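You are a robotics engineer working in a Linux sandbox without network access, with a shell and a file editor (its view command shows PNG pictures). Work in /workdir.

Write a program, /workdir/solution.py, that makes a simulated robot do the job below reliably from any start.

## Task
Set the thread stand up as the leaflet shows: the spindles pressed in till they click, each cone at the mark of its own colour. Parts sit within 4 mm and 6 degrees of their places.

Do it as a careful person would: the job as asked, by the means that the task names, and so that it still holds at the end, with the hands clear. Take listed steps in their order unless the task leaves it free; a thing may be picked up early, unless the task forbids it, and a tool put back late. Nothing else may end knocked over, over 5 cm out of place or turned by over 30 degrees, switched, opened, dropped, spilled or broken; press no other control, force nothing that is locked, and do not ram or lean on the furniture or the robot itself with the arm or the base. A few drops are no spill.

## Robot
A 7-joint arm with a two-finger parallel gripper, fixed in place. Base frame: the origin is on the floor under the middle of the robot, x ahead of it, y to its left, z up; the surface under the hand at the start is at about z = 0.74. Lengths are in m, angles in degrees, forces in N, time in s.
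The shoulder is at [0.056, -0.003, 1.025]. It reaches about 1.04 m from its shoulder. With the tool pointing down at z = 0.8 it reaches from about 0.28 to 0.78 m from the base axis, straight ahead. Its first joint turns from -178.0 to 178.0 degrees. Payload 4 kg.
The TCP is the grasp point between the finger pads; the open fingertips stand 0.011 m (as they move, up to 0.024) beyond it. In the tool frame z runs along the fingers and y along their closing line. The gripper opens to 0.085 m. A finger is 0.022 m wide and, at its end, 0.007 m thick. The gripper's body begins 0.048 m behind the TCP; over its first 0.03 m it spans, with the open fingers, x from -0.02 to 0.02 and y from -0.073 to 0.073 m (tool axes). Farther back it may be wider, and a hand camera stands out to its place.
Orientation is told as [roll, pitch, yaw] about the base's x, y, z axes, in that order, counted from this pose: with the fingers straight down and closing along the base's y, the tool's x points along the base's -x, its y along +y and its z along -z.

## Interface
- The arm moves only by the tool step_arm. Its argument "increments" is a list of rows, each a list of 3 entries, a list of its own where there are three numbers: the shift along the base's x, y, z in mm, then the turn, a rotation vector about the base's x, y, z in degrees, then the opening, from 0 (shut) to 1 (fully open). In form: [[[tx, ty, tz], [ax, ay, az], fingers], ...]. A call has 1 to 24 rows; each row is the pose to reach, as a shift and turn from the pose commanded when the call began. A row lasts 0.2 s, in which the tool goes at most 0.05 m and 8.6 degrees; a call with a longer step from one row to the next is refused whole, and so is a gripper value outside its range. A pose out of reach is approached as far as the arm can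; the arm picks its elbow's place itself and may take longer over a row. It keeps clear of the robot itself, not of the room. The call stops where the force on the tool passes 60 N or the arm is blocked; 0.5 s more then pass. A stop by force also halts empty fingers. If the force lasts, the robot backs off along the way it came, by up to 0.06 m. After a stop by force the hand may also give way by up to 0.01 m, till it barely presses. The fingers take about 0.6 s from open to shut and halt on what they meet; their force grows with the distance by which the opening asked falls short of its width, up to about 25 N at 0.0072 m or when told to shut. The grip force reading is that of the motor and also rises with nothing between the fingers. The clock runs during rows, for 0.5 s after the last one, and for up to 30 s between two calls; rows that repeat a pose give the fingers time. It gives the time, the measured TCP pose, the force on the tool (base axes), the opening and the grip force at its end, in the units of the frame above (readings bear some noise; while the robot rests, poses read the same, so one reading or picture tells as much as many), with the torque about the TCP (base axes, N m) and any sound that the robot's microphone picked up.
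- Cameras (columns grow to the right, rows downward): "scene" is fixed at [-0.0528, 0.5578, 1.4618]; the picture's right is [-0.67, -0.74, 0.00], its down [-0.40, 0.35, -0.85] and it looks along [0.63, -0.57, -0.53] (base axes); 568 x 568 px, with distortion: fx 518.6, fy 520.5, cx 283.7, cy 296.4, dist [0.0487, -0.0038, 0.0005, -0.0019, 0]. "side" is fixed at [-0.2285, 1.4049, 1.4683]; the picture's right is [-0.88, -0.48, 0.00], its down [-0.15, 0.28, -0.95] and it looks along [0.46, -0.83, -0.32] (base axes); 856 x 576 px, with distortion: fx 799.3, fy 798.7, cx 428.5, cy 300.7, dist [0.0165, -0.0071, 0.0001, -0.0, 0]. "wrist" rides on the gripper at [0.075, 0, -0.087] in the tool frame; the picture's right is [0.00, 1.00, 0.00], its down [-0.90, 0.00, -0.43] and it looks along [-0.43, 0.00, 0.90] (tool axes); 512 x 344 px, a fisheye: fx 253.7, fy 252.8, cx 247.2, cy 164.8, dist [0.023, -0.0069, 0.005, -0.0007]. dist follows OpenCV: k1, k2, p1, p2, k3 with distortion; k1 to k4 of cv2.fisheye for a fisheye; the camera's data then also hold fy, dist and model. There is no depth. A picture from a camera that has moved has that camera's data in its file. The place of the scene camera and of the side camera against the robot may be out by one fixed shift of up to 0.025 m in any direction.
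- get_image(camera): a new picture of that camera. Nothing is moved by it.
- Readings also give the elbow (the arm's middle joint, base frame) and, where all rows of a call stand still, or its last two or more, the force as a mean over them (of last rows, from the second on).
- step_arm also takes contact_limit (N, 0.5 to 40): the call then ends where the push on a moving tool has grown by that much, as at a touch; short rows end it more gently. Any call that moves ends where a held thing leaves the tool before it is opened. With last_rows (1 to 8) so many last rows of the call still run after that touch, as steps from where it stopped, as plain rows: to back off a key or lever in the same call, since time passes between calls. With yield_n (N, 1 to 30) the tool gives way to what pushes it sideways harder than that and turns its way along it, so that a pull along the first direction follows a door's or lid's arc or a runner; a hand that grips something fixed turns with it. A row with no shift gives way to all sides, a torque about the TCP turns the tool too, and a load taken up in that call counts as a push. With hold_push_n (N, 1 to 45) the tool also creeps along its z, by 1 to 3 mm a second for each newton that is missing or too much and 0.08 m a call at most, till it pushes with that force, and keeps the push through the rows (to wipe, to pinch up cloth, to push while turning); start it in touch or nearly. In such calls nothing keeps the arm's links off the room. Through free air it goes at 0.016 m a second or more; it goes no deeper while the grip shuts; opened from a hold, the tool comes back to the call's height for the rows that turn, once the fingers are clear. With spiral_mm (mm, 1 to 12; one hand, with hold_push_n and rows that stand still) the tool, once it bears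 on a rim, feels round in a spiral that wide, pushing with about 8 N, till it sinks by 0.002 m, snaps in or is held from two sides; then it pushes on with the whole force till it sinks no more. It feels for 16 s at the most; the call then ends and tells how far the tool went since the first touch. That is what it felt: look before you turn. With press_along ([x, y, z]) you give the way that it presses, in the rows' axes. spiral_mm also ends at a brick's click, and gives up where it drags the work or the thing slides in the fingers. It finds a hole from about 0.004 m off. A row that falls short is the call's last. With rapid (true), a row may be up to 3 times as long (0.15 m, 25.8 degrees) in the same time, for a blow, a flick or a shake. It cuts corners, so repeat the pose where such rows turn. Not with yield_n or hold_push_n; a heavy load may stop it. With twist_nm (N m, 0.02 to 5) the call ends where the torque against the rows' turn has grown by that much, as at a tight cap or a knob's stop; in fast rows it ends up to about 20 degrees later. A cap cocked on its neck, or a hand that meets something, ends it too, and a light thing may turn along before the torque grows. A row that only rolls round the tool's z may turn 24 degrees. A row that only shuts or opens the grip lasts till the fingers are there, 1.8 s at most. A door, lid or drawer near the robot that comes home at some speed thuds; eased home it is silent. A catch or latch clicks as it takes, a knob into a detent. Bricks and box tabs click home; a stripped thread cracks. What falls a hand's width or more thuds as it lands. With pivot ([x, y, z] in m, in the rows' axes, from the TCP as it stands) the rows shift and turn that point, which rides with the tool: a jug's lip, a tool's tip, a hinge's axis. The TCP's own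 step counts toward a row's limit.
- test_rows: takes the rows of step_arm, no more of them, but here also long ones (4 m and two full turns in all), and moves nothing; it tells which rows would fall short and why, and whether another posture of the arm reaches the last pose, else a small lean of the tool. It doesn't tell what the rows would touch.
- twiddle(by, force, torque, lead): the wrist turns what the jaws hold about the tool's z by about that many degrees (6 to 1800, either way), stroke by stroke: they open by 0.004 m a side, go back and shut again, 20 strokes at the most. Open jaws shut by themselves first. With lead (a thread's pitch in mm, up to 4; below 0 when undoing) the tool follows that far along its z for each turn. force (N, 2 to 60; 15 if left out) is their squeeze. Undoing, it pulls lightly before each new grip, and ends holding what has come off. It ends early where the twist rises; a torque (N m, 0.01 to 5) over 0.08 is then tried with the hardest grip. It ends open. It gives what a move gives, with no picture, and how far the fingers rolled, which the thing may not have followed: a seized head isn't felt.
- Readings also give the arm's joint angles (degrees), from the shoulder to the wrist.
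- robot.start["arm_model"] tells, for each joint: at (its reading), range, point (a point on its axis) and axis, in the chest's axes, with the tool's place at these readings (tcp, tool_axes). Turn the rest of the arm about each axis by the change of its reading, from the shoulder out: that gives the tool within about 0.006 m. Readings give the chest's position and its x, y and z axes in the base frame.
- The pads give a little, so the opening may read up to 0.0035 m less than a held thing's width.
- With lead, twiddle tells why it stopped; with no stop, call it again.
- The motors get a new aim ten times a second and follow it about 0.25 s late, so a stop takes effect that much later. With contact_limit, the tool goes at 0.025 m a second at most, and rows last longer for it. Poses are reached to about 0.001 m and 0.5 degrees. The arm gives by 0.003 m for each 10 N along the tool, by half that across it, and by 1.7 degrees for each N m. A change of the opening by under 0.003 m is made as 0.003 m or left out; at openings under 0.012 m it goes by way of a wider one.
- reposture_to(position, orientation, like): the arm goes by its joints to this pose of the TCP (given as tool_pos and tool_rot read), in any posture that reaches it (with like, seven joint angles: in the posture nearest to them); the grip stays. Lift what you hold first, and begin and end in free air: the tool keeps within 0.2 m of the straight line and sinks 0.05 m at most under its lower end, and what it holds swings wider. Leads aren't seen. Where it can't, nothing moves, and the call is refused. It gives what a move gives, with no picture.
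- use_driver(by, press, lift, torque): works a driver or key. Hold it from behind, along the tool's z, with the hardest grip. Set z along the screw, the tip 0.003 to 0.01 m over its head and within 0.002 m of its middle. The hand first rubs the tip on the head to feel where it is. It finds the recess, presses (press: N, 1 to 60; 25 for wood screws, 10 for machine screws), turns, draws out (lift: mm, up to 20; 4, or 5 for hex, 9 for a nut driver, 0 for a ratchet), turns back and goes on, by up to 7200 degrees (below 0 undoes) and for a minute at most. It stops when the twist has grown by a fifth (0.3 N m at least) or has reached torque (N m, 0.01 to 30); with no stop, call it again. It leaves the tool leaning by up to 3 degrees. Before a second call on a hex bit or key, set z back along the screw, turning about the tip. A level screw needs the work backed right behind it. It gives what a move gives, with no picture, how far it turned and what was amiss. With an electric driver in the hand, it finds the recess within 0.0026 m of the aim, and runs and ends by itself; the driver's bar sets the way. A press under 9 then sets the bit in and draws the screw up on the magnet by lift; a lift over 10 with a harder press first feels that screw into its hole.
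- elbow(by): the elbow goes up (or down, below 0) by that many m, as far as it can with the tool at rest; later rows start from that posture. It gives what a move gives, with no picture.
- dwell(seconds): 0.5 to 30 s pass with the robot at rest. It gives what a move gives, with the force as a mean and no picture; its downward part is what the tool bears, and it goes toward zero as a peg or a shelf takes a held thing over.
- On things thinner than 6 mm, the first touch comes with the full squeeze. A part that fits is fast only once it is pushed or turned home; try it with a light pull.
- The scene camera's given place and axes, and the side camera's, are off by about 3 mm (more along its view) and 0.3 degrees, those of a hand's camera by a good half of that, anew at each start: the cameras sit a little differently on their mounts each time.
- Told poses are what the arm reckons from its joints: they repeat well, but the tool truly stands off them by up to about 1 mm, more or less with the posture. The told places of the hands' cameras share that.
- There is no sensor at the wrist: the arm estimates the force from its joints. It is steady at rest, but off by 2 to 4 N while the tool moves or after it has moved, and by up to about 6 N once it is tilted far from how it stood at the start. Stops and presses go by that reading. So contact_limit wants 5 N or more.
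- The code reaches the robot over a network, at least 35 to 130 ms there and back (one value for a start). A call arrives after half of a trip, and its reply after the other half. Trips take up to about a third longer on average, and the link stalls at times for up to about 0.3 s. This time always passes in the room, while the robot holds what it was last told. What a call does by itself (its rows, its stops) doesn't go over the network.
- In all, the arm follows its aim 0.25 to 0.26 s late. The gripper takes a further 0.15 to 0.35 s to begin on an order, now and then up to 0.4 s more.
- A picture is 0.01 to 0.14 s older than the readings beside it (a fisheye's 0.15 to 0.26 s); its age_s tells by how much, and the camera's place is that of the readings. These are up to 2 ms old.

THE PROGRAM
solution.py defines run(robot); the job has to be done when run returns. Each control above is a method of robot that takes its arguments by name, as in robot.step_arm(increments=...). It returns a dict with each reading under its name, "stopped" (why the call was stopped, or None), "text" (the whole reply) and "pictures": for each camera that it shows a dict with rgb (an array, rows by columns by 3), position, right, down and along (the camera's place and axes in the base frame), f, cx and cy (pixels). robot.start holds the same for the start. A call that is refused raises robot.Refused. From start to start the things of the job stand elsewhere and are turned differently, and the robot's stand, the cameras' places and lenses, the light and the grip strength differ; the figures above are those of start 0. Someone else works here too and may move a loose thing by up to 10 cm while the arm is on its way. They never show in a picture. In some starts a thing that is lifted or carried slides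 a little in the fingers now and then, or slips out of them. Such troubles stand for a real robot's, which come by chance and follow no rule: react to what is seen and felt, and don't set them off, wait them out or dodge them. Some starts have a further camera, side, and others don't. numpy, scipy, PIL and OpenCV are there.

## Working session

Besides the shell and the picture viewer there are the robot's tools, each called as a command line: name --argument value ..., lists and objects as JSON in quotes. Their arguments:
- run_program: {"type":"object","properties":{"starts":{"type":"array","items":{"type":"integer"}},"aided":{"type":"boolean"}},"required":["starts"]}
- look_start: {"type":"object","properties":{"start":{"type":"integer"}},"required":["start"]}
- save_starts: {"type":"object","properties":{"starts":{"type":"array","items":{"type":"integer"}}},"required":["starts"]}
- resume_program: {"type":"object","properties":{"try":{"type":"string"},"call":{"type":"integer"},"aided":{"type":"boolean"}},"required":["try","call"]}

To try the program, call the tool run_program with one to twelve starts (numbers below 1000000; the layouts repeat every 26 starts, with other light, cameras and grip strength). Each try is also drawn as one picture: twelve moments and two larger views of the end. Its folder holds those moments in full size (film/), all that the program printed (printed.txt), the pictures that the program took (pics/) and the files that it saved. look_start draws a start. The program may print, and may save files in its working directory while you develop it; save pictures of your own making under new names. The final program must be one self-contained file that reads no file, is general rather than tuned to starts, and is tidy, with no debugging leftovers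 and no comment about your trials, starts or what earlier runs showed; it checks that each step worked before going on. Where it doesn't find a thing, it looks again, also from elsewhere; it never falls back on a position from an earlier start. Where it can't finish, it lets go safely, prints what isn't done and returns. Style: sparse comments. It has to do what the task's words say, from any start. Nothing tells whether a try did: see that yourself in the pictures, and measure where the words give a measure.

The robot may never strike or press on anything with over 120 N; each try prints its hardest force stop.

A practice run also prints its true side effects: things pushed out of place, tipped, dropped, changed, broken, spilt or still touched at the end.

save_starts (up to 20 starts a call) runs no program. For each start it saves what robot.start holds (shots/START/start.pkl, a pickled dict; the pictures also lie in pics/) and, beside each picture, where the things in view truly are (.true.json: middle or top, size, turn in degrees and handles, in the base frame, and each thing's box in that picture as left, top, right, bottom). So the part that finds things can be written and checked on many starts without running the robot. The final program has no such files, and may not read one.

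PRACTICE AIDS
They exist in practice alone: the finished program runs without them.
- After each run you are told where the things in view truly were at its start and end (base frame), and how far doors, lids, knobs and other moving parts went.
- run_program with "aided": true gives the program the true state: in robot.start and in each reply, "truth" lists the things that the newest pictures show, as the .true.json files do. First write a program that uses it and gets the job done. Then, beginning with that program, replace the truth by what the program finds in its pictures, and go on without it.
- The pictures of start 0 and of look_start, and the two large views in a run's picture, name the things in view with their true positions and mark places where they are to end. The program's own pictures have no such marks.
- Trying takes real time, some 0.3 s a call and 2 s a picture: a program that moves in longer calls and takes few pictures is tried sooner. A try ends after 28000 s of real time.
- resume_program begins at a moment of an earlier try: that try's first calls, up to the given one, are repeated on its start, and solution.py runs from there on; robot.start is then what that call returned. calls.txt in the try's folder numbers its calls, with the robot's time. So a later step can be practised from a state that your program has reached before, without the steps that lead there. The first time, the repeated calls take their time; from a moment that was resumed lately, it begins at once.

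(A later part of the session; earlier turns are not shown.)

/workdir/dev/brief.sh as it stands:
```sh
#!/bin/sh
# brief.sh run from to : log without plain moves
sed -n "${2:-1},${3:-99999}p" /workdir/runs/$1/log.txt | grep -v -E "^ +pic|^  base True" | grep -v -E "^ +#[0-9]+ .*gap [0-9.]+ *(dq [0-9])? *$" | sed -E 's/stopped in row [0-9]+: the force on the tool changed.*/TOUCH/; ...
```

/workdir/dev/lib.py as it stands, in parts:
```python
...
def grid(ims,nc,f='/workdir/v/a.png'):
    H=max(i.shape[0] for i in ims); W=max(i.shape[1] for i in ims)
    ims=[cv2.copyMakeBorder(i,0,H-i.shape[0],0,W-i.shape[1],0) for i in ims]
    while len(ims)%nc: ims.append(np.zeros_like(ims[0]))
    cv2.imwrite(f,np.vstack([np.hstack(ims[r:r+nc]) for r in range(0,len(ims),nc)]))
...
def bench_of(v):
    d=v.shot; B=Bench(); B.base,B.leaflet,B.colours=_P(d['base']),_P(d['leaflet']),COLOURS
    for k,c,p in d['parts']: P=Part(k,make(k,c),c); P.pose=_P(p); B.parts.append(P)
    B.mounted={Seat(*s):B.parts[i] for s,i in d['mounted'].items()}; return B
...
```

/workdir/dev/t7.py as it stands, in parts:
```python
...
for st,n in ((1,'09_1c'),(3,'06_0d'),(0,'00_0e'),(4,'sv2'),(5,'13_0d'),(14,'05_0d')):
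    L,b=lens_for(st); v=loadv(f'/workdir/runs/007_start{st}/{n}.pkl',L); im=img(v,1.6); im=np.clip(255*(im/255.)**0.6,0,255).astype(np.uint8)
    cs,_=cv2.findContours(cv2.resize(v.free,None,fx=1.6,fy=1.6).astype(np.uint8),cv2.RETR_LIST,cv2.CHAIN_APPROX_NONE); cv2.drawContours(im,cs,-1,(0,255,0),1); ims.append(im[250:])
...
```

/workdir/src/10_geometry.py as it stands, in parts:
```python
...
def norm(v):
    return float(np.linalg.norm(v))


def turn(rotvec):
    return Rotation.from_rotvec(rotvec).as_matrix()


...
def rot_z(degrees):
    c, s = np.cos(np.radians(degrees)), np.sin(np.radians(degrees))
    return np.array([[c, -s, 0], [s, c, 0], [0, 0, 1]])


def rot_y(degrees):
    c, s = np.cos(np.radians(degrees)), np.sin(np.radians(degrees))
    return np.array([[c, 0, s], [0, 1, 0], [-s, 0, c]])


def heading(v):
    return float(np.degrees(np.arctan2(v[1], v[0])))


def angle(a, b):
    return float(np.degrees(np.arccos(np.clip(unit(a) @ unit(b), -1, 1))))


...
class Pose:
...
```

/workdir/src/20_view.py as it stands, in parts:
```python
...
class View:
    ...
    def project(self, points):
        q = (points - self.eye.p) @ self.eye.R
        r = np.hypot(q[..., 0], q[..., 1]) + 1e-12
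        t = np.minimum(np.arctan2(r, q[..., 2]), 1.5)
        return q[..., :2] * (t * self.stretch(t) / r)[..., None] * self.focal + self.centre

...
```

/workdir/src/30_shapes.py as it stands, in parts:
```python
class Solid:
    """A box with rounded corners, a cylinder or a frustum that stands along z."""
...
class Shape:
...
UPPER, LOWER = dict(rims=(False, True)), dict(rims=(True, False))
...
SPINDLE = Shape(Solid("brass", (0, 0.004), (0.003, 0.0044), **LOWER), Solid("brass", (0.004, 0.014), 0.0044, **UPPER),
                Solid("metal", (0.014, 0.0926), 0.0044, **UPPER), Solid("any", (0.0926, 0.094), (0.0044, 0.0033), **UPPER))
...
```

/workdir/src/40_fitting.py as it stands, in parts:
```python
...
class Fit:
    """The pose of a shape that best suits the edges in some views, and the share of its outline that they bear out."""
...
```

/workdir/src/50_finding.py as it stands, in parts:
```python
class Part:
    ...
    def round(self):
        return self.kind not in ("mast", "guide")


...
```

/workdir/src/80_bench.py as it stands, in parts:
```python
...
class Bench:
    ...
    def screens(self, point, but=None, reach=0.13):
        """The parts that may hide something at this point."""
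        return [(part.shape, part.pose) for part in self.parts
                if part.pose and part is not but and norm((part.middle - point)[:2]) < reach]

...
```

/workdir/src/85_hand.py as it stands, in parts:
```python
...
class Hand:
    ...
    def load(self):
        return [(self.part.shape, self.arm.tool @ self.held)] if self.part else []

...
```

View /workdir/runs/015_start19/film.png

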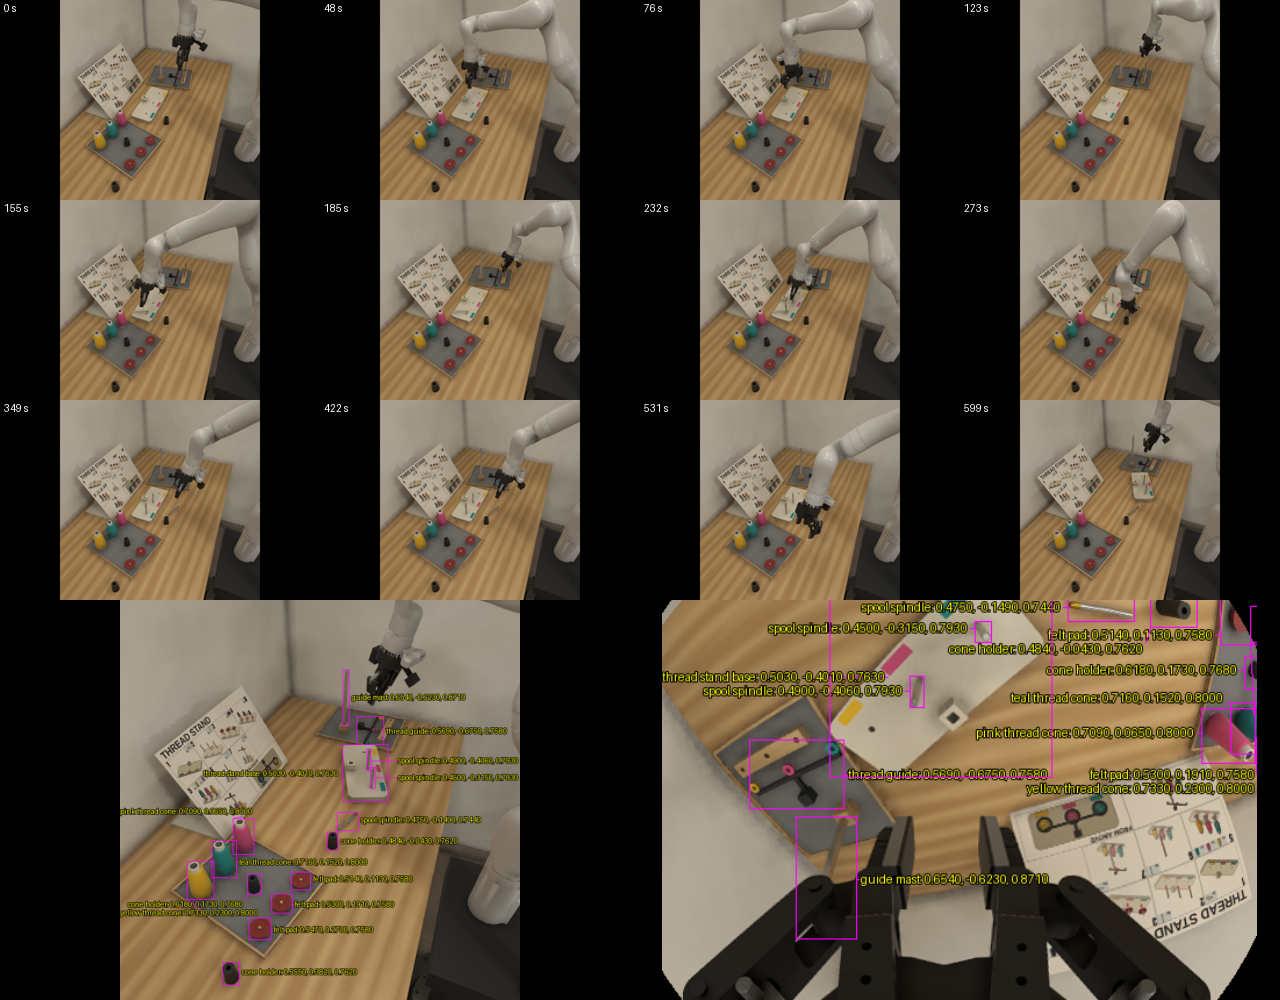

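```bash
cd /workdir && a=$(grep -n "cannot be gripped" runs/015_start19/log.txt | head -1 | cut -d: -f1); dev/brief.sh 015_start19 $((a-3)) | grep -E "detect|plan|track|load|park|SETB" | cut -c1-120 | head -48; echo; tail -42 runs/015_start19/log.txt | grep -v "pic v" | cut -c1-170
```

```text
!! SETBACK the spindle cannot be gripped where it is call 132
 detect spindle at 650.2,-48.2,763.8 tilt 91.0 head 22 ERR -0.8,1.8,-0.2 tt 90
 plan spindle lean 75 h 0.068 at 650.2,-48.2,763.8 tilt 91.0 head 22 ERR -0.8,1.8,-0.2 tt 90
 track spindle proof 0.33 by 0.26,0.51 at 651.0,-49.6,763.8 tilt 89.4 head 23 ERR 0.0,0.4,-0.2 tt 90 
 track spindle proof 0.41 by 0.23,0.51,0.42 at 651.2,-49.7,763.6 tilt 88.7 head 23 ERR 0.2,0.3,-0.4 tt 90 
 load True sup 0.77 fm 0.0,-0.3,0.3 at 651.2,-50.1,813.3 tilt 89.5 head 23 ERR 0.2,-0.1,-0.7 tt 90 foot 608.0,-68.5,812.
== park call 151
 load True sup 0.48 fm 0.1,-0.7,0.7 at 475.1,-149.5,784.6 tilt 89.2 head 70 ERR 0.1,0.5,-1.4 tt 90 foot 459.0,-193.7,784
 plan spindle lean 55 h 0.068 at 475.0,-149.3,743.8 tilt 89.1 head 70 ERR 0.0,0.7,-42.2 tt 90
 track spindle proof 0.15 by 0.31,0.12 at 473.0,-148.9,743.9 tilt 90.0 head 73 ERR -2.0,0.1,-0.1 tt 90 LOST
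!! SETBACK the spindle is not where it was seen call 161
 detect spindle at 471.8,-148.3,743.3 tilt 88.7 head 72 ERR -3.2,0.7,-0.7 tt 90
 plan spindle lean 55 h 0.068 at 471.8,-148.3,743.3 tilt 88.7 head 72 ERR -3.2,0.7,-0.7 tt 90
 track spindle proof 0.07 by 0.13,0.06 at 472.6,-148.3,748.4 tilt 85.4 head 71 ERR -2.4,0.7,4.4 tt 90 LOST
!! SETBACK the spindle is not where it was seen call 174
 detect spindle at 472.9,-148.8,743.1 tilt 89.0 head 72 ERR -2.1,0.2,-0.9 tt 90
 plan spindle lean 55 h 0.068 at 472.9,-148.8,743.1 tilt 89.0 head 72 ERR -2.1,0.2,-0.9 tt 90
 track spindle proof 0.06 by 0.10,0.05 at 472.5,-148.3,745.7 tilt 88.1 head 71 ERR -2.5,0.7,1.7 tt 90 LOST
!! SETBACK the spindle is not where it was seen call 187
 detect spindle at 472.0,-148.9,745.1 tilt 87.9 head 72 ERR -3.0,0.1,1.1 tt 90
 plan spindle lean 55 h 0.068 at 472.0,-148.9,745.1 tilt 87.9 head 72 ERR -3.0,0.1,1.1 tt 90
 track spindle proof 0.11 by 0.10,0.14 at 471.9,-148.5,749.9 tilt 82.7 head 72 ERR -3.1,0.5,5.9 tt 90 LOST
!! SETBACK the spindle is not where it was seen call 200
 detect spindle at 471.1,-148.7,746.0 tilt 89.3 head 71 ERR -3.9,0.3,2.0 tt 90
 plan spindle lean 55 h 0.068 at 471.1,-148.7,746.0 tilt 89.3 head 71 ERR -3.9,0.3,2.0 tt 90
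 track spindle proof 0.07 by 0.16,0.05 at 473.0,-148.9,741.6 tilt 91.9 head 71 ERR -2.0,0.1,-2.4 tt 90 LOST
!! SETBACK the spindle is not where it was seen call 213
 detect spindle at 470.3,-148.0,750.2 tilt 86.2 head 73 ERR -4.7,1.0,6.2 tt 90
 plan spindle lean 50 h 0.068 at 470.3,-148.0,750.2 tilt 86.2 head 73 ERR -4.7,1.0,6.2 tt 90
 track spindle proof 0.10 by 0.14,0.10 at 471.5,-148.3,750.6 tilt 82.5 head 72 ERR -3.5,0.7,6.6 tt 90 LOST
!! SETBACK the spindle is not where it was seen call 226
 detect spindle at 471.8,-148.7,745.5 tilt 86.5 head 73 ERR -3.2,0.3,1.5 tt 90
 plan spindle lean 50 h 0.068 at 471.8,-148.7,745.5 tilt 86.5 head 73 ERR -3.2,0.3,1.5 tt 90
 track spindle proof 0.09 by 0.19,0.07 at 472.1,-148.6,746.8 tilt 86.4 head 71 ERR -2.9,0.4,2.8 tt 90 LOST
!! SETBACK the spindle is not where it was seen call 239
 detect spindle at 695.2,272.8,752.0 tilt 92.4 head 163 ERR 81.2,322.8,-41.0 tt 0
 plan spindle lean 55 h 0.068 at 695.2,272.8,752.0 tilt 92.4 head 163 ERR 81.2,322.8,-41.0 tt 0
 track spindle proof 0.03 by 0.07,0.03 at 693.6,274.2,753.9 tilt 92.0 head 168 ERR 79.6,324.2,-39.1 tt 0 LOST
!! SETBACK the spindle is not where it was seen call 252
 detect spindle None
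 detect spindle None
 detect spindle None
 detect spindle None
 detect spindle None
 detect spindle None
 detect spindle None
 detect spindle at 606.7,-48.2,810.6 tilt 0.3 ERR -7.3,1.8,17.6 tt 0
 plan spindle lean 15 h 0.08 at 606.7,-48.2,810.6 tilt 0.3 ERR -7.3,1.8,17.6 tt 0

  detect spindle at 606.7,-48.2,810.6 tilt 0.3 ERR -7.3,1.8,17.6 truetilt 0
== mount spindle ('spindle', 0) try 12 t 560.9 call 310
      #311 t567 step 364.1,83.7,942.8 r 0,-15,28 F 0,1,0 gap 29.9    
 plan spindle lean 15 h 0.08 at 606.7,-48.2,810.6 tilt 0.3 ERR -7.3,1.8,17.6 truetilt 0
      #312 t571 repo 620.4,-10.7,921.9 r -0,-15,-20 F -0,1,-1 gap 29.9    dq 2
      #314 t572 step 606.2,-48.0,897.4 r -0,-15,-20 F -1,1,0 gap 29.9    
  track spindle proof 0.37 by 0.36,0.39 len 161,192 at 615.1,-50.3,811.4 tilt 0.1 ERR 1.1,-0.3,18.4 truetilt 0 
 plan spindle lean 15 h 0.08 at 615.1,-50.3,811.4 tilt 0.1 ERR 1.1,-0.3,18.4 truetilt 0
      #316 t574 step 606.6,-47.4,938.0 r -0,-15,-20 F -1,1,1 gap 29.9    
      #317 t576 repo 574.0,-43.0,895.8 r 1,-6,-3 F -1,1,1 gap 29.9    dq 1
      #318 t579 repo 600.9,-13.2,938.0 r 0,-15,20 F -0,-0,1 gap 29.9    dq 1
      #319 t580 step 600.9,-13.1,923.4 r 0,-15,20 F -1,-0,1 gap 29.9    
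      #321 t581 step 614.4,-50.6,898.3 r 0,-15,20 F 0,1,0 gap 29.9    
  track spindle proof 0.23 by 0.43,0.15 len 155,136 at 614.1,-49.9,809.6 tilt 0.3 ERR 0.1,0.1,16.6 truetilt 0 
      #323 t582 step 613.4,-49.8,895.9 r 0,-15,20 F 0,1,1 gap 29.9    
      #324 t585 step 613.8,-50.1,844.6 r 0,-15,20 F 1,1,0 gap 29.9 {'contact_limit': 8}   
  track spindle proof 0.27 by 0.43,0.15,0.26 len 154,136,200 at 614.1,-49.9,808.6 tilt 0.3 ERR 0.1,0.1,15.6 truetilt 0 
      #326 t586 step 613.8,-49.9,844.9 r 0,-15,20 F 1,2,1 gap 8.8    
      #327 t588 step 613.2,-48.9,895.8 r 1,-15,20 F -0,3,-12 gap 11.2    
  load True sup 0.05 foot moved 0.0,0.0,0.0 at 613.2,-48.0,859.5 tilt 1.4 ERR 0.2,-7.0,15.5 truetilt 12 foot 612.8,-47.0,812.5
      #329 t590 repo 614.4,-247.0,866.0 r 1,-15,-0 F 1,6,-10 gap 9.2    dq 3
      #330 t591 step 613.4,-249.0,867.7 r 1,-15,-0 F 2,7,-10 gap 9.5    
      #331 t592 step 614.6,-249.7,868.2 r 0,-15,-0 F 2,7,-10 gap 10.0    
  load True sup 0.29 foot moved 0.0,0.0,0.0 at 620.9,-248.0,835.4 tilt 8.0 ERR 5.9,-1.0,20.4 truetilt 5 foot 627.4,-247.2,788.9
  base False 614.3,-150.5,739.2 -0.05 sup 0.02 len 1083
      #333 t594 repo 473.3,-376.0,982.2 r -0,-16,-22 F -6,-6,6 gap 0.0  {'heard': 'thud'} the held thing left the tool; the commanded pose is now the measured o dq 20
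      #334 t595 step 477.6,-366.1,974.4 r 1,-15,-21 F -2,0,0 gap 0.0    
  load False sup 0.02 foot moved 0.0,0.0,0.0 at 483.9,-366.4,941.6 tilt 7.6 ERR -6.1,39.6,148.6 truetilt 0 foot 490.0,-367.4,895.0
      #336 t596 step 477.6,-366.1,974.4 r 1,-15,-21 F -2,0,0 gap 29.9    
!! SETBACK the spindle slipped from the fingers call 336
== let_go call 336
      #337 t598 step 477.5,-365.8,1014.3 r 1,-15,-21 F 0,1,0 gap 29.9    
      #338 t599 step 477.3,-366.5,1054.3 r 1,-15,-21 F -1,1,-1 gap 29.9    
```

```bash
cd /workdir && grep -n "detect mast" runs/015_start21/log.txt; a=$(grep -n "#124 " runs/015_start21/log.txt | head -1 | cut -d: -f1); sed -n "$((a-26)),$((a+3))p" runs/015_start21/log.txt | cut -c1-150; grep -h -c "spindle slipped" runs/00[89]*/log.txt runs/014*/log.txt | tr '\n' ' '
```

```text
51:  detect mast at 665.9,-368.7,869.7 tilt 0.2 yaw 1.9 ERR 0.9,-2.7,-1.3 truetilt 0 trueyaw 13.0
      #104 t208 step 617.1,-257.8,907.6 r 0,-16,-4 F -2,-1,0 gap 12.9  {'heard': 'thud'}  
      #105 t210 step 617.1,-257.8,907.5 r 0,-16,-4 F -2,-1,0 gap 0.0    
    pic v033 #106
  load False sup 0.58 foot moved 1.3,-0.7,0.2 at 618.1,-258.3,872.2 tilt 0.2 ERR 0.1,-2.3,85.2 truetilt 0 foot 618.2,-258.3,825.2
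      #107 t212 step 617.1,-257.8,907.5 r 0,-16,-4 F -2,-1,0 gap 30.0    
!! SETBACK the spindle slipped from the fingers call 107
      #108 t213 step 617.3,-257.7,948.0 r 0,-16,-4 F -2,-1,-0 gap 30.0    
== search spindle call 108
      #109 t215 step 617.2,-257.8,947.7 r 0,-16,-4 F -2,-1,0 gap 85.1    
      #110 t216 repo 538.2,-308.1,943.0 r -0,-15,-5 F -0,0,-0 gap 85.1    dq 1
    pic v034 #111
      #112 t219 repo 618.2,-258.2,950.0 r 0,-0,-5 F -1,0,-0 gap 85.1    dq 2
    pic v035 #113
      #114 t222 repo 589.2,-199.1,943.0 r 0,-15,-5 F -1,-0,-1 gap 85.1    dq 1
    pic v036 #115
  detect spindle at 674.1,-384.2,792.8 tilt 0.0 ERR 56.1,-128.2,5.8 truetilt 0
== mount spindle ('spindle', 0) try 2 t 221.5 call 115
      #116 t230 step 589.3,-199.1,942.8 r -0,-15,-5 F -0,1,-0 gap 30.3    
 plan spindle lean 50 h 0.08 at 674.1,-384.2,792.8 tilt 0.0 ERR 56.1,-128.2,5.8 truetilt 0
      #117 t233 step 546.5,-183.4,943.1 r -0,-15,-5 F -0,-2,-1 gap 30.3    
      #118 t236 repo 642.0,-180.7,928.2 r 14,-39,-38 F -1,1,-1 gap 30.3    dq 5
      #119 t239 repo 487.3,-296.0,901.8 r 0,-50,-70 F 0,3,-1 gap 30.3    dq 2
      #120 t241 repo 602.4,-375.2,902.1 r -0,-50,-70 F -0,3,-2 gap 30.3    dq 1
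    pic v037 #121
      #122 t243 repo 601.5,-375.6,1007.7 r -0,-50,-70 F -0,2,-2 gap 30.3    dq 0
      #123 t245 step 673.2,-383.1,1007.3 r -0,-50,-70 F -2,2,-2 gap 30.3    
      #124 t247 repo 686.4,-393.3,993.5 r 10,-52,-79 F -1,2,1 gap 31.1   the force on the tool passed its limit at 84 N (the readings are from  dq 10
  go failed 673.6,-382.8,877.0 room 3
!! SETBACK there is no way to the spindle call 124
      #125 t249 step 686.6,-393.0,1031.0 r 8,-52,-78 F -0,2,-2 gap 29.6    
0 0 0 0 0 0 0 0 0 0 0 0 0 0 0 0 0 0 
```

```bash
cd /workdir && cat > dev/t43.py <<'E'
exec(open('/workdir/dev/lib.py').read())
def fallen(v):
    out=[]
    for t in v.truth:
        if t['name']=='spool spindle' and (t.get('tilt',0)>45 or t['centre'][2]<0.79): out.append(t)
    return out
if __name__=='__main__':
    for st in (11,13,16,19,21):
        run=f'015_start{st}'; N=[]
        for f in sorted(glob.glob(f'/workdir/runs/{run}/v*.pkl')):
            d=pickle.load(open(f,'rb'))
            T=[t for t in d['truth'] if t['name']=='spool spindle' and (t.get('tilt',0)>45 or t['centre'][2]<0.79)]
            if T and not d['held']: N.append((int(f[-7:-4]),round(norm(np.array(T[0]['centre'])-d['position'])*100))); t=T[0]
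        print(st,t,' '.join(f'{a}:{b}' for a,b in N))
E
python3 dev/t43.py
```

```text
11 {'name': 'spool spindle', 'centre': [0.665, -0.017, 0.764], 'size': [0.009, 0.009, 0.094], 'yaw': -32.0, 'tilt': 90, 'foot_top_z': [0.758, 0.771]} 19:32 20:30 21:31 22:43 23:45 24:43 28:22 29:26 30:25 31:28 32:48 33:51 34:50 38:24 39:26 40:25 41:28 42:22 43:18 44:30 45:28 46:28 47:54 48:47 49:44 50:48 51:57 52:67 53:28 54:28 55:28 56:35 57:31 58:29 59:47 60:42 61:36 62:33 63:29 64:37 65:33 66:29 67:37 68:33 69:29 70:37
13 {'name': 'spool spindle', 'centre': [0.589, -0.257, 0.787], 'size': [0.009, 0.009, 0.094], 'yaw': -49.0, 'tilt': 0, 'foot_top_z': [0.74, 0.834]} 18:28 19:26 20:26 21:27 22:28 23:26 27:26 28:31 29:31 30:33 31:31 35:21 36:26 37:24 38:28 39:20 40:18 41:14
16 {'name': 'spool spindle', 'centre': [0.622, -0.035, 0.764], 'size': [0.009, 0.009, 0.094], 'yaw': -64.0, 'tilt': 90, 'foot_top_z': [0.759, 0.77]} 28:21 29:23 30:23 31:26 32:31 33:29 34:29 35:44 36:47 37:45 41:20 42:23 43:28 44:24 45:21 46:42 47:37 48:31 49:29 50:28 51:28 52:43 53:41 54:43 55:37 56:32 57:29 58:28 59:28 60:16 61:14 62:30 63:28 64:28 65:53 66:45 67:42 68:46 69:53 70:63 71:40 72:40 73:39
19 {'name': 'spool spindle', 'centre': [0.475, -0.149, 0.744], 'size': [0.009, 0.009, 0.094], 'yaw': -20.0, 'tilt': 90, 'foot_top_z': [0.738, 0.751]} 23:21 24:24 25:24 26:27 27:32 28:29 29:29 30:47 31:50 32:48 36:22 37:24 38:51 39:54 40:52 44:25 45:26 46:30 47:28 48:28 49:21 50:18 51:13 54:22 55:19 56:32 57:30 58:30 59:22 60:19 61:32 62:30 63:30 64:22 65:19 66:32 67:30 68:30 69:22 70:19 71:32 72:30 73:30 74:22 75:19 76:32 77:30 78:30 79:22 80:19 81:32 82:30 83:30 84:22 85:19 86:32 87:30 88:30 89:48 90:51 91:40 92:43 93:47 94:55 95:47 96:42 97:40 98:44 99:51 100:38 101:48 102:45 103:53 104:56 105:59 106:28 107:37 108:34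 109:36 110:46 111:45 112:50 113:61 114:58 115:33 116:36 117:38 118:30 119:26 120:27 121:24 122:19
21 {'name': 'spool spindle', 'centre': [0.618, -0.256, 0.787], 'size': [0.009, 0.009, 0.094], 'yaw': -55.0, 'tilt': 0, 'foot_top_z': [0.74, 0.834]} 34:29 35:26 36:26 37:13 38:13 39:13
```

```bash
cd /workdir && cat > dev/t44.py <<'E'
exec(open('/workdir/dev/t43.py').read().split("if __name__")[0])
ims=[]
for st,N in ((11,(19,21,42,43,44,45)),(16,(29,30,44,45,60,61)),(19,(24,49,50,51,54,55)),(19,(56,57,58,59,60,85))):
    for n in N:
        v=rv(f'015_start{st}',n); t=fallen(v)[0]; c=v.project(np.array(t['centre'])); d=norm(np.array(t['centre'])-v.eye.p)
        r=int(0.065/d*253); im=cv2.getRectSubPix(img(v),(2*r,2*r),(float(c[0]),float(c[1]))); im=cv2.resize(im,(270,270),interpolation=cv2.INTER_CUBIC)
        cv2.putText(im,f'{st}/{n}',(3,14),0,0.5,(0,0,255),1); ims.append(im)
grid(ims,6)
E
python3 dev/t44.py
```

```text
(no output)
```

View /workdir/v/a.png

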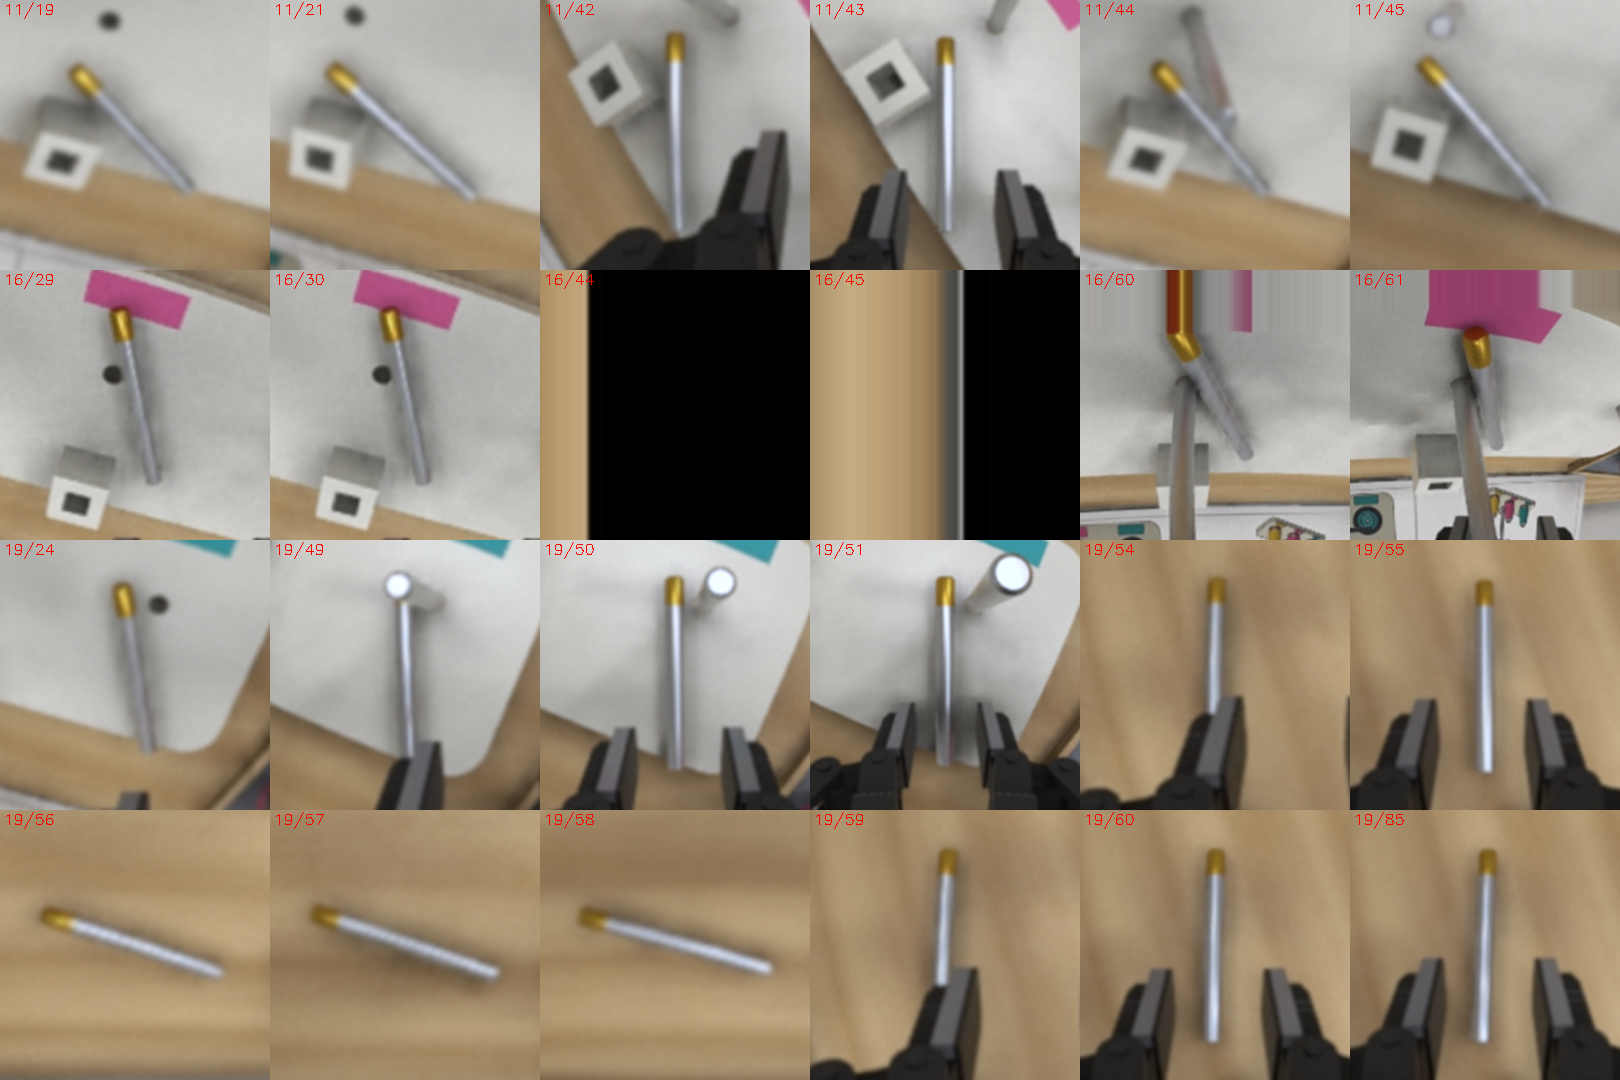

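```bash
cd /workdir
cat > dev/t45.py <<'E'
exec(open('/workdir/dev/t43.py').read().split("if __name__")[0])
def lying(r,rb=0.0044):
    return Shape(Solid("brass", (0, 0.004), (0.003, rb), **LOWER), Solid("brass", (0.004, 0.014), rb, **UPPER), Solid("metal", (0.014, 0.094), r, **UPPER))
CASES=[(11,(19,20,21)),(11,(42,43)),(11,(44,45,46)),(16,(29,30,31)),(16,(49,50,51)),(16,(56,57,58)),(19,(24,25,26)),(19,(49,50)),(19,(49,50,51)),(19,(54,55)),(19,(56,57,58)),(19,(59,60)),(19,(84,85))]
def true_of(V):
    t=[fallen(v) for v in V if fallen(v)][0][0]; R=rot_z(t['yaw']+90)@rot_y(90); return Pose(np.array(t['centre'])-R@SPINDLE.middle,R)
if __name__=='__main__':
  rng=np.random.default_rng(1)
  for st,N in CASES:
    V=[rv(f'015_start{st}',n) for n in N]; T=true_of(V); s=f'{st} {N[0]}x{len(N)}'; B=bench_of(V[0])
    G=[Pose(T@SPINDLE.middle+rng.normal(size=3)*[.003,.003,.002],turn(rng.normal(size=3)*.05)@T.R)@Pose(-SPINDLE.middle) for _ in range(4)]
    for sh in (SPINDLE,lying(.0036),lying(.0031),lying(.0026),lying(.0031,.004)):
        F=[Fit(sh,g,V,0.004,(6,6,.01),g.R,screens=[x for x in B.screens(T.p) if x[1].tilt<45]) for g in G]
        E=np.array([(f.pose@sh.middle-T@sh.middle)@T.R*1e3 for f in F]); e=np.sqrt((E**2).mean(0))
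        s+=f' | {np.mean([f.proof for f in F]):.2f} z{e[0]:.1f} s{e[1]:.1f} a{e[2]:.1f} t{np.mean([angle(f.pose.axis,T.axis) for f in F]):.0f}'
    print(s)
E
python3 dev/t45.py
```

```text
11 19x3 | 0.32 z0.9 s2.8 a1.4 t1 | 0.48 z1.3 s2.9 a1.3 t0 | 0.38 z1.0 s2.7 a1.2 t0 | 0.45 z2.0 s1.1 a1.2 t0 | 0.40 z1.1 s2.7 a1.2 t0
11 42x2 | 0.19 z7.7 s2.3 a1.7 t3 | 0.36 z2.5 s0.5 a0.4 t1 | 0.24 z4.3 s1.5 a3.8 t2 | 0.37 z8.2 s2.4 a2.0 t1 | 0.28 z2.3 s0.3 a4.5 t2
11 44x3 | 0.15 z5.0 s3.1 a0.9 t2 | 0.26 z2.0 s3.3 a1.2 t1 | 0.29 z1.5 s2.3 a0.6 t2 | 0.39 z2.1 s1.4 a0.7 t0 | 0.28 z1.3 s2.4 a0.5 t2
16 29x3 | 0.47 z0.2 s1.4 a0.5 t1 | 0.33 z1.6 s1.3 a0.8 t1 | 0.35 z1.0 s1.6 a0.8 t0 | 0.37 z1.8 s2.4 a1.1 t1 | 0.39 z1.2 s1.5 a0.6 t0
16 49x3 | 0.37 z1.2 s1.7 a1.0 t2 | 0.34 z0.3 s3.0 a1.3 t2 | 0.49 z0.5 s3.3 a1.2 t2 | 0.51 z1.1 s3.4 a1.3 t2 | 0.48 z0.7 s3.4 a1.2 t2
16 56x3 | 0.41 z1.2 s1.5 a0.7 t1 | 0.33 z3.9 s2.5 a1.6 t2 | 0.39 z5.2 s3.2 a1.7 t2 | 0.46 z3.4 s3.2 a1.4 t1 | 0.38 z5.2 s3.2 a1.7 t1
19 24x3 | 0.33 z3.6 s2.0 a2.2 t1 | 0.42 z3.0 s1.9 a1.8 t1 | 0.37 z1.0 s1.1 a1.0 t1 | 0.29 z1.0 s0.2 a0.4 t1 | 0.37 z0.8 s1.1 a1.0 t1
19 49x2 | 0.35 z0.2 s0.3 a0.1 t1 | 0.37 z1.3 s1.1 a0.1 t2 | 0.44 z0.2 s0.9 a0.1 t2 | 0.35 z0.8 s2.1 a0.1 t2 | 0.46 z0.2 s0.9 a0.1 t2
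19 49x3 | 0.34 z0.5 s3.1 a0.6 t5 | 0.44 z1.8 s1.3 a0.2 t2 | 0.37 z0.6 s0.8 a0.5 t1 | 0.34 z4.1 s0.3 a1.9 t7 | 0.42 z0.1 s0.9 a0.3 t1
19 54x2 | 0.14 z2.9 s3.7 a0.5 t3 | 0.26 z0.3 s1.7 a1.0 t2 | 0.22 z2.5 s1.6 a1.0 t5 | 0.26 z0.4 s0.5 a0.5 t2 | 0.24 z2.9 s1.7 a1.1 t5
19 56x3 | 0.40 z0.9 s3.2 a0.4 t2 | 0.21 z3.1 s1.9 a0.6 t2 | 0.38 z1.0 s0.9 a0.6 t1 | 0.57 z0.3 s1.1 a0.7 t1 | 0.39 z1.1 s0.9 a0.6 t1
19 59x2 | 0.13 z8.7 s3.3 a1.0 t3 | 0.35 z0.2 s1.1 a1.3 t4 | 0.26 z2.8 s1.1 a0.8 t4 | 0.28 z0.7 s0.4 a0.9 t2 | 0.27 z2.8 s1.1 a1.2 t6
19 84x2 | 0.08 z2.4 s2.8 a0.5 t3 | 0.29 z1.2 s1.6 a1.3 t2 | 0.27 z1.7 s1.4 a1.2 t3 | 0.24 z3.4 s1.0 a1.2 t5 | 0.28 z2.0 s1.5 a1.4 t5
```

```bash
cd /workdir && sed -i 's/Solid("metal", (0.014, 0.094), r, \*\*UPPER)/Solid("bright", (0.014, 0.094), r, **UPPER)/; s/for sh in (SPINDLE,lying(.0036),lying(.0031),lying(.0026),lying(.0031,.004))/for sh in (lying(.0031,.004),lying(.0027,.004),lying(.0023,.004),lying(.0019,.004),lying(.0023,.0036))/' dev/t45.py && python3 dev/t45.py
```

```text
11 19x3 | 0.17 z1.2 s0.4 a0.6 t2 | 0.36 z1.8 s1.0 a1.1 t0 | 0.55 z2.3 s1.3 a1.2 t0 | 0.65 z2.5 s1.4 a1.2 t0 | 0.53 z2.2 s1.3 a1.2 t1
11 42x2 | 0.13 z4.7 s0.2 a1.4 t3 | 0.17 z0.4 s0.4 a0.6 t2 | 0.39 z2.9 s1.6 a4.1 t2 | 0.62 z2.7 s1.4 a4.2 t0 | 0.38 z2.9 s1.6 a6.7 t2
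11 44x3 | 0.17 z2.5 s0.2 a0.3 t1 | 0.30 z1.5 s1.2 a0.5 t0 | 0.52 z2.6 s1.5 a0.8 t0 | 0.66 z2.8 s1.6 a0.8 t0 | 0.50 z2.4 s1.6 a0.7 t1
16 29x3 | 0.18 z1.4 s0.6 a0.7 t1 | 0.18 z1.3 s0.9 a0.9 t1 | 0.24 z1.5 s0.9 a0.9 t3 | 0.32 z0.7 s1.5 a0.6 t1 | 0.22 z1.3 s0.9 a1.0 t3
16 49x3 | 0.11 z5.5 s0.7 a0.8 t3 | 0.15 z2.8 s1.3 a1.0 t3 | 0.33 z0.6 s1.9 a1.0 t2 | 0.49 z1.2 s2.1 a1.1 t2 | 0.30 z0.2 s2.0 a0.6 t3
16 56x3 | 0.10 z2.3 s2.8 a0.3 t3 | 0.13 z1.9 s2.4 a0.4 t4 | 0.20 z1.8 s2.0 a0.2 t3 | 0.25 z2.0 s2.0 a0.3 t3 | 0.15 z2.2 s2.0 a0.2 t2
19 24x3 | 0.20 z1.0 s1.1 a1.1 t1 | 0.19 z0.9 s0.6 a0.9 t2 | 0.24 z1.6 s0.3 a1.0 t2 | 0.29 z2.0 s0.1 a1.0 t2 | 0.20 z1.2 s0.2 a0.9 t3
19 49x2 | 0.07 z13.3 s0.9 a1.3 t3 | 0.07 z8.3 s0.5 a0.8 t2 | 0.18 z4.2 s0.5 a0.2 t4 | 0.48 z0.7 s0.9 a0.1 t1 | 0.22 z3.5 s0.7 a0.2 t4
19 49x3 | 0.20 z0.8 s0.9 a0.2 t2 | 0.15 z0.2 s0.4 a0.4 t0 | 0.14 z4.8 s0.0 a0.2 t5 | 0.25 z2.5 s0.5 a0.1 t4 | 0.10 z4.9 s0.1 a0.2 t5
19 54x2 | 0.11 z3.1 s1.3 a1.0 t4 | 0.21 z1.5 s0.5 a0.8 t2 | 0.42 z1.8 s0.3 a0.7 t3 | 0.59 z3.0 s0.3 a0.8 t4 | 0.43 z0.4 s0.1 a1.0 t3
19 56x3 | 0.38 z1.1 s0.9 a0.6 t1 | 0.53 z0.4 s1.1 a0.6 t1 | 0.67 z0.1 s1.2 a0.6 t1 | 0.53 z0.1 s1.3 a0.6 t1 | 0.67 z0.1 s1.3 a0.6 t1
19 59x2 | 0.09 z5.6 s1.8 a1.1 t4 | 0.16 z2.6 s1.2 a1.4 t3 | 0.45 z0.7 s0.6 a1.1 t3 | 0.61 z2.4 s0.3 a0.5 t3 | 0.43 z0.2 s0.8 a1.1 t3
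19 84x2 | 0.08 z5.5 s1.5 a2.9 t4 | 0.19 z2.1 s0.6 a1.2 t3 | 0.39 z0.2 s0.0 a1.2 t2 | 0.59 z0.8 s0.0 a1.2 t3 | 0.44 z1.2 s0.3 a1.4 t2
```

```bash
cd /workdir && python3 - <<'E'
import re
s=open('dev/t45.py').read()
s=s.replace('def lying(r,rb=0.0044):','def lying(r,rb=0.0044,x=0):').replace('(0.014, 0.094), r, **UPPER)','(0.014, 0.094), r, at=(x,0), **UPPER)')
s=re.sub(r'for sh in \(.*\):','for sh in (lying(.0019,.004,-.002),lying(.0016,.004,-.002),lying(.0019,.0044,-.002),lying(.0018,.0036,-.0015)):',s)
s=s.replace("    for sh in","    G=[Pose(g.p,rot_z(heading(g.axis))@rot_y(g.tilt)) for g in G]\n    for sh in")
open('dev/t45.py','w').write(s)
E
python3 dev/t45.py
```

```text
11 19x3 | 0.66 z0.7 s1.5 a1.0 t1 | 0.63 z0.8 s1.6 a1.0 t0 | 0.65 z0.6 s1.4 a1.0 t0 | 0.67 z1.2 s1.6 a1.1 t1
11 42x2 | 0.62 z0.8 s1.4 a4.3 t1 | 0.66 z0.8 s1.4 a4.3 t1 | 0.61 z0.9 s1.4 a4.3 t0 | 0.67 z1.3 s1.5 a4.2 t1
11 44x3 | 0.67 z0.8 s1.6 a0.5 t0 | 0.65 z0.9 s1.6 a0.5 t0 | 0.66 z0.9 s1.5 a0.5 t0 | 0.68 z1.5 s1.7 a0.7 t1
16 29x3 | 0.27 z2.2 s1.5 a0.2 t1 | 0.38 z1.4 s2.0 a0.3 t1 | 0.32 z2.4 s1.4 a0.1 t1 | 0.35 z1.7 s1.9 a0.1 t1
16 49x3 | 0.45 z0.3 s2.2 a1.0 t1 | 0.53 z0.4 s2.3 a1.1 t1 | 0.46 z0.2 s2.2 a1.2 t1 | 0.51 z0.2 s2.2 a0.6 t2
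16 56x3 | 0.23 z3.7 s2.0 a1.3 t2 | 0.25 z4.0 s2.0 a1.3 t2 | 0.25 z3.0 s2.0 a1.0 t3 | 0.23 z3.2 s2.0 a0.5 t3
19 24x3 | 0.25 z3.6 s0.1 a1.6 t3 | 0.27 z3.8 s0.1 a1.7 t2 | 0.30 z3.8 s0.2 a1.4 t3 | 0.26 z3.5 s0.1 a2.1 t1
19 49x2 | 0.49 z2.5 s0.9 a0.0 t1 | 0.69 z2.0 s1.0 a0.0 t1 | 0.52 z2.7 s0.9 a0.1 t1 | 0.55 z1.6 s1.0 a0.1 t2
19 49x3 | 0.26 z4.3 s0.5 a0.1 t3 | 0.57 z2.4 s0.9 a0.1 t2 | 0.28 z4.6 s0.5 a0.2 t3 | 0.36 z2.9 s0.8 a0.1 t3
19 54x2 | 0.61 z1.3 s0.3 a1.0 t4 | 0.61 z2.0 s0.3 a1.0 t4 | 0.62 z1.4 s0.3 a1.0 t3 | 0.63 z1.8 s0.2 a1.2 t5
19 56x3 | 0.55 z1.6 s1.4 a0.6 t1 | 0.40 z1.4 s1.5 a0.6 t1 | 0.55 z1.7 s1.3 a0.6 t1 | 0.49 z1.0 s1.5 a0.6 t1
19 59x2 | 0.62 z0.6 s0.3 a0.9 t2 | 0.57 z1.1 s0.3 a0.9 t3 | 0.63 z0.8 s0.3 a0.8 t2 | 0.62 z0.9 s0.4 a0.9 t3
19 84x2 | 0.59 z0.9 s0.0 a1.4 t2 | 0.60 z0.4 s0.0 a1.4 t2 | 0.59 z0.7 s0.1 a1.4 t2 | 0.60 z0.6 s0.1 a1.4 t2
```

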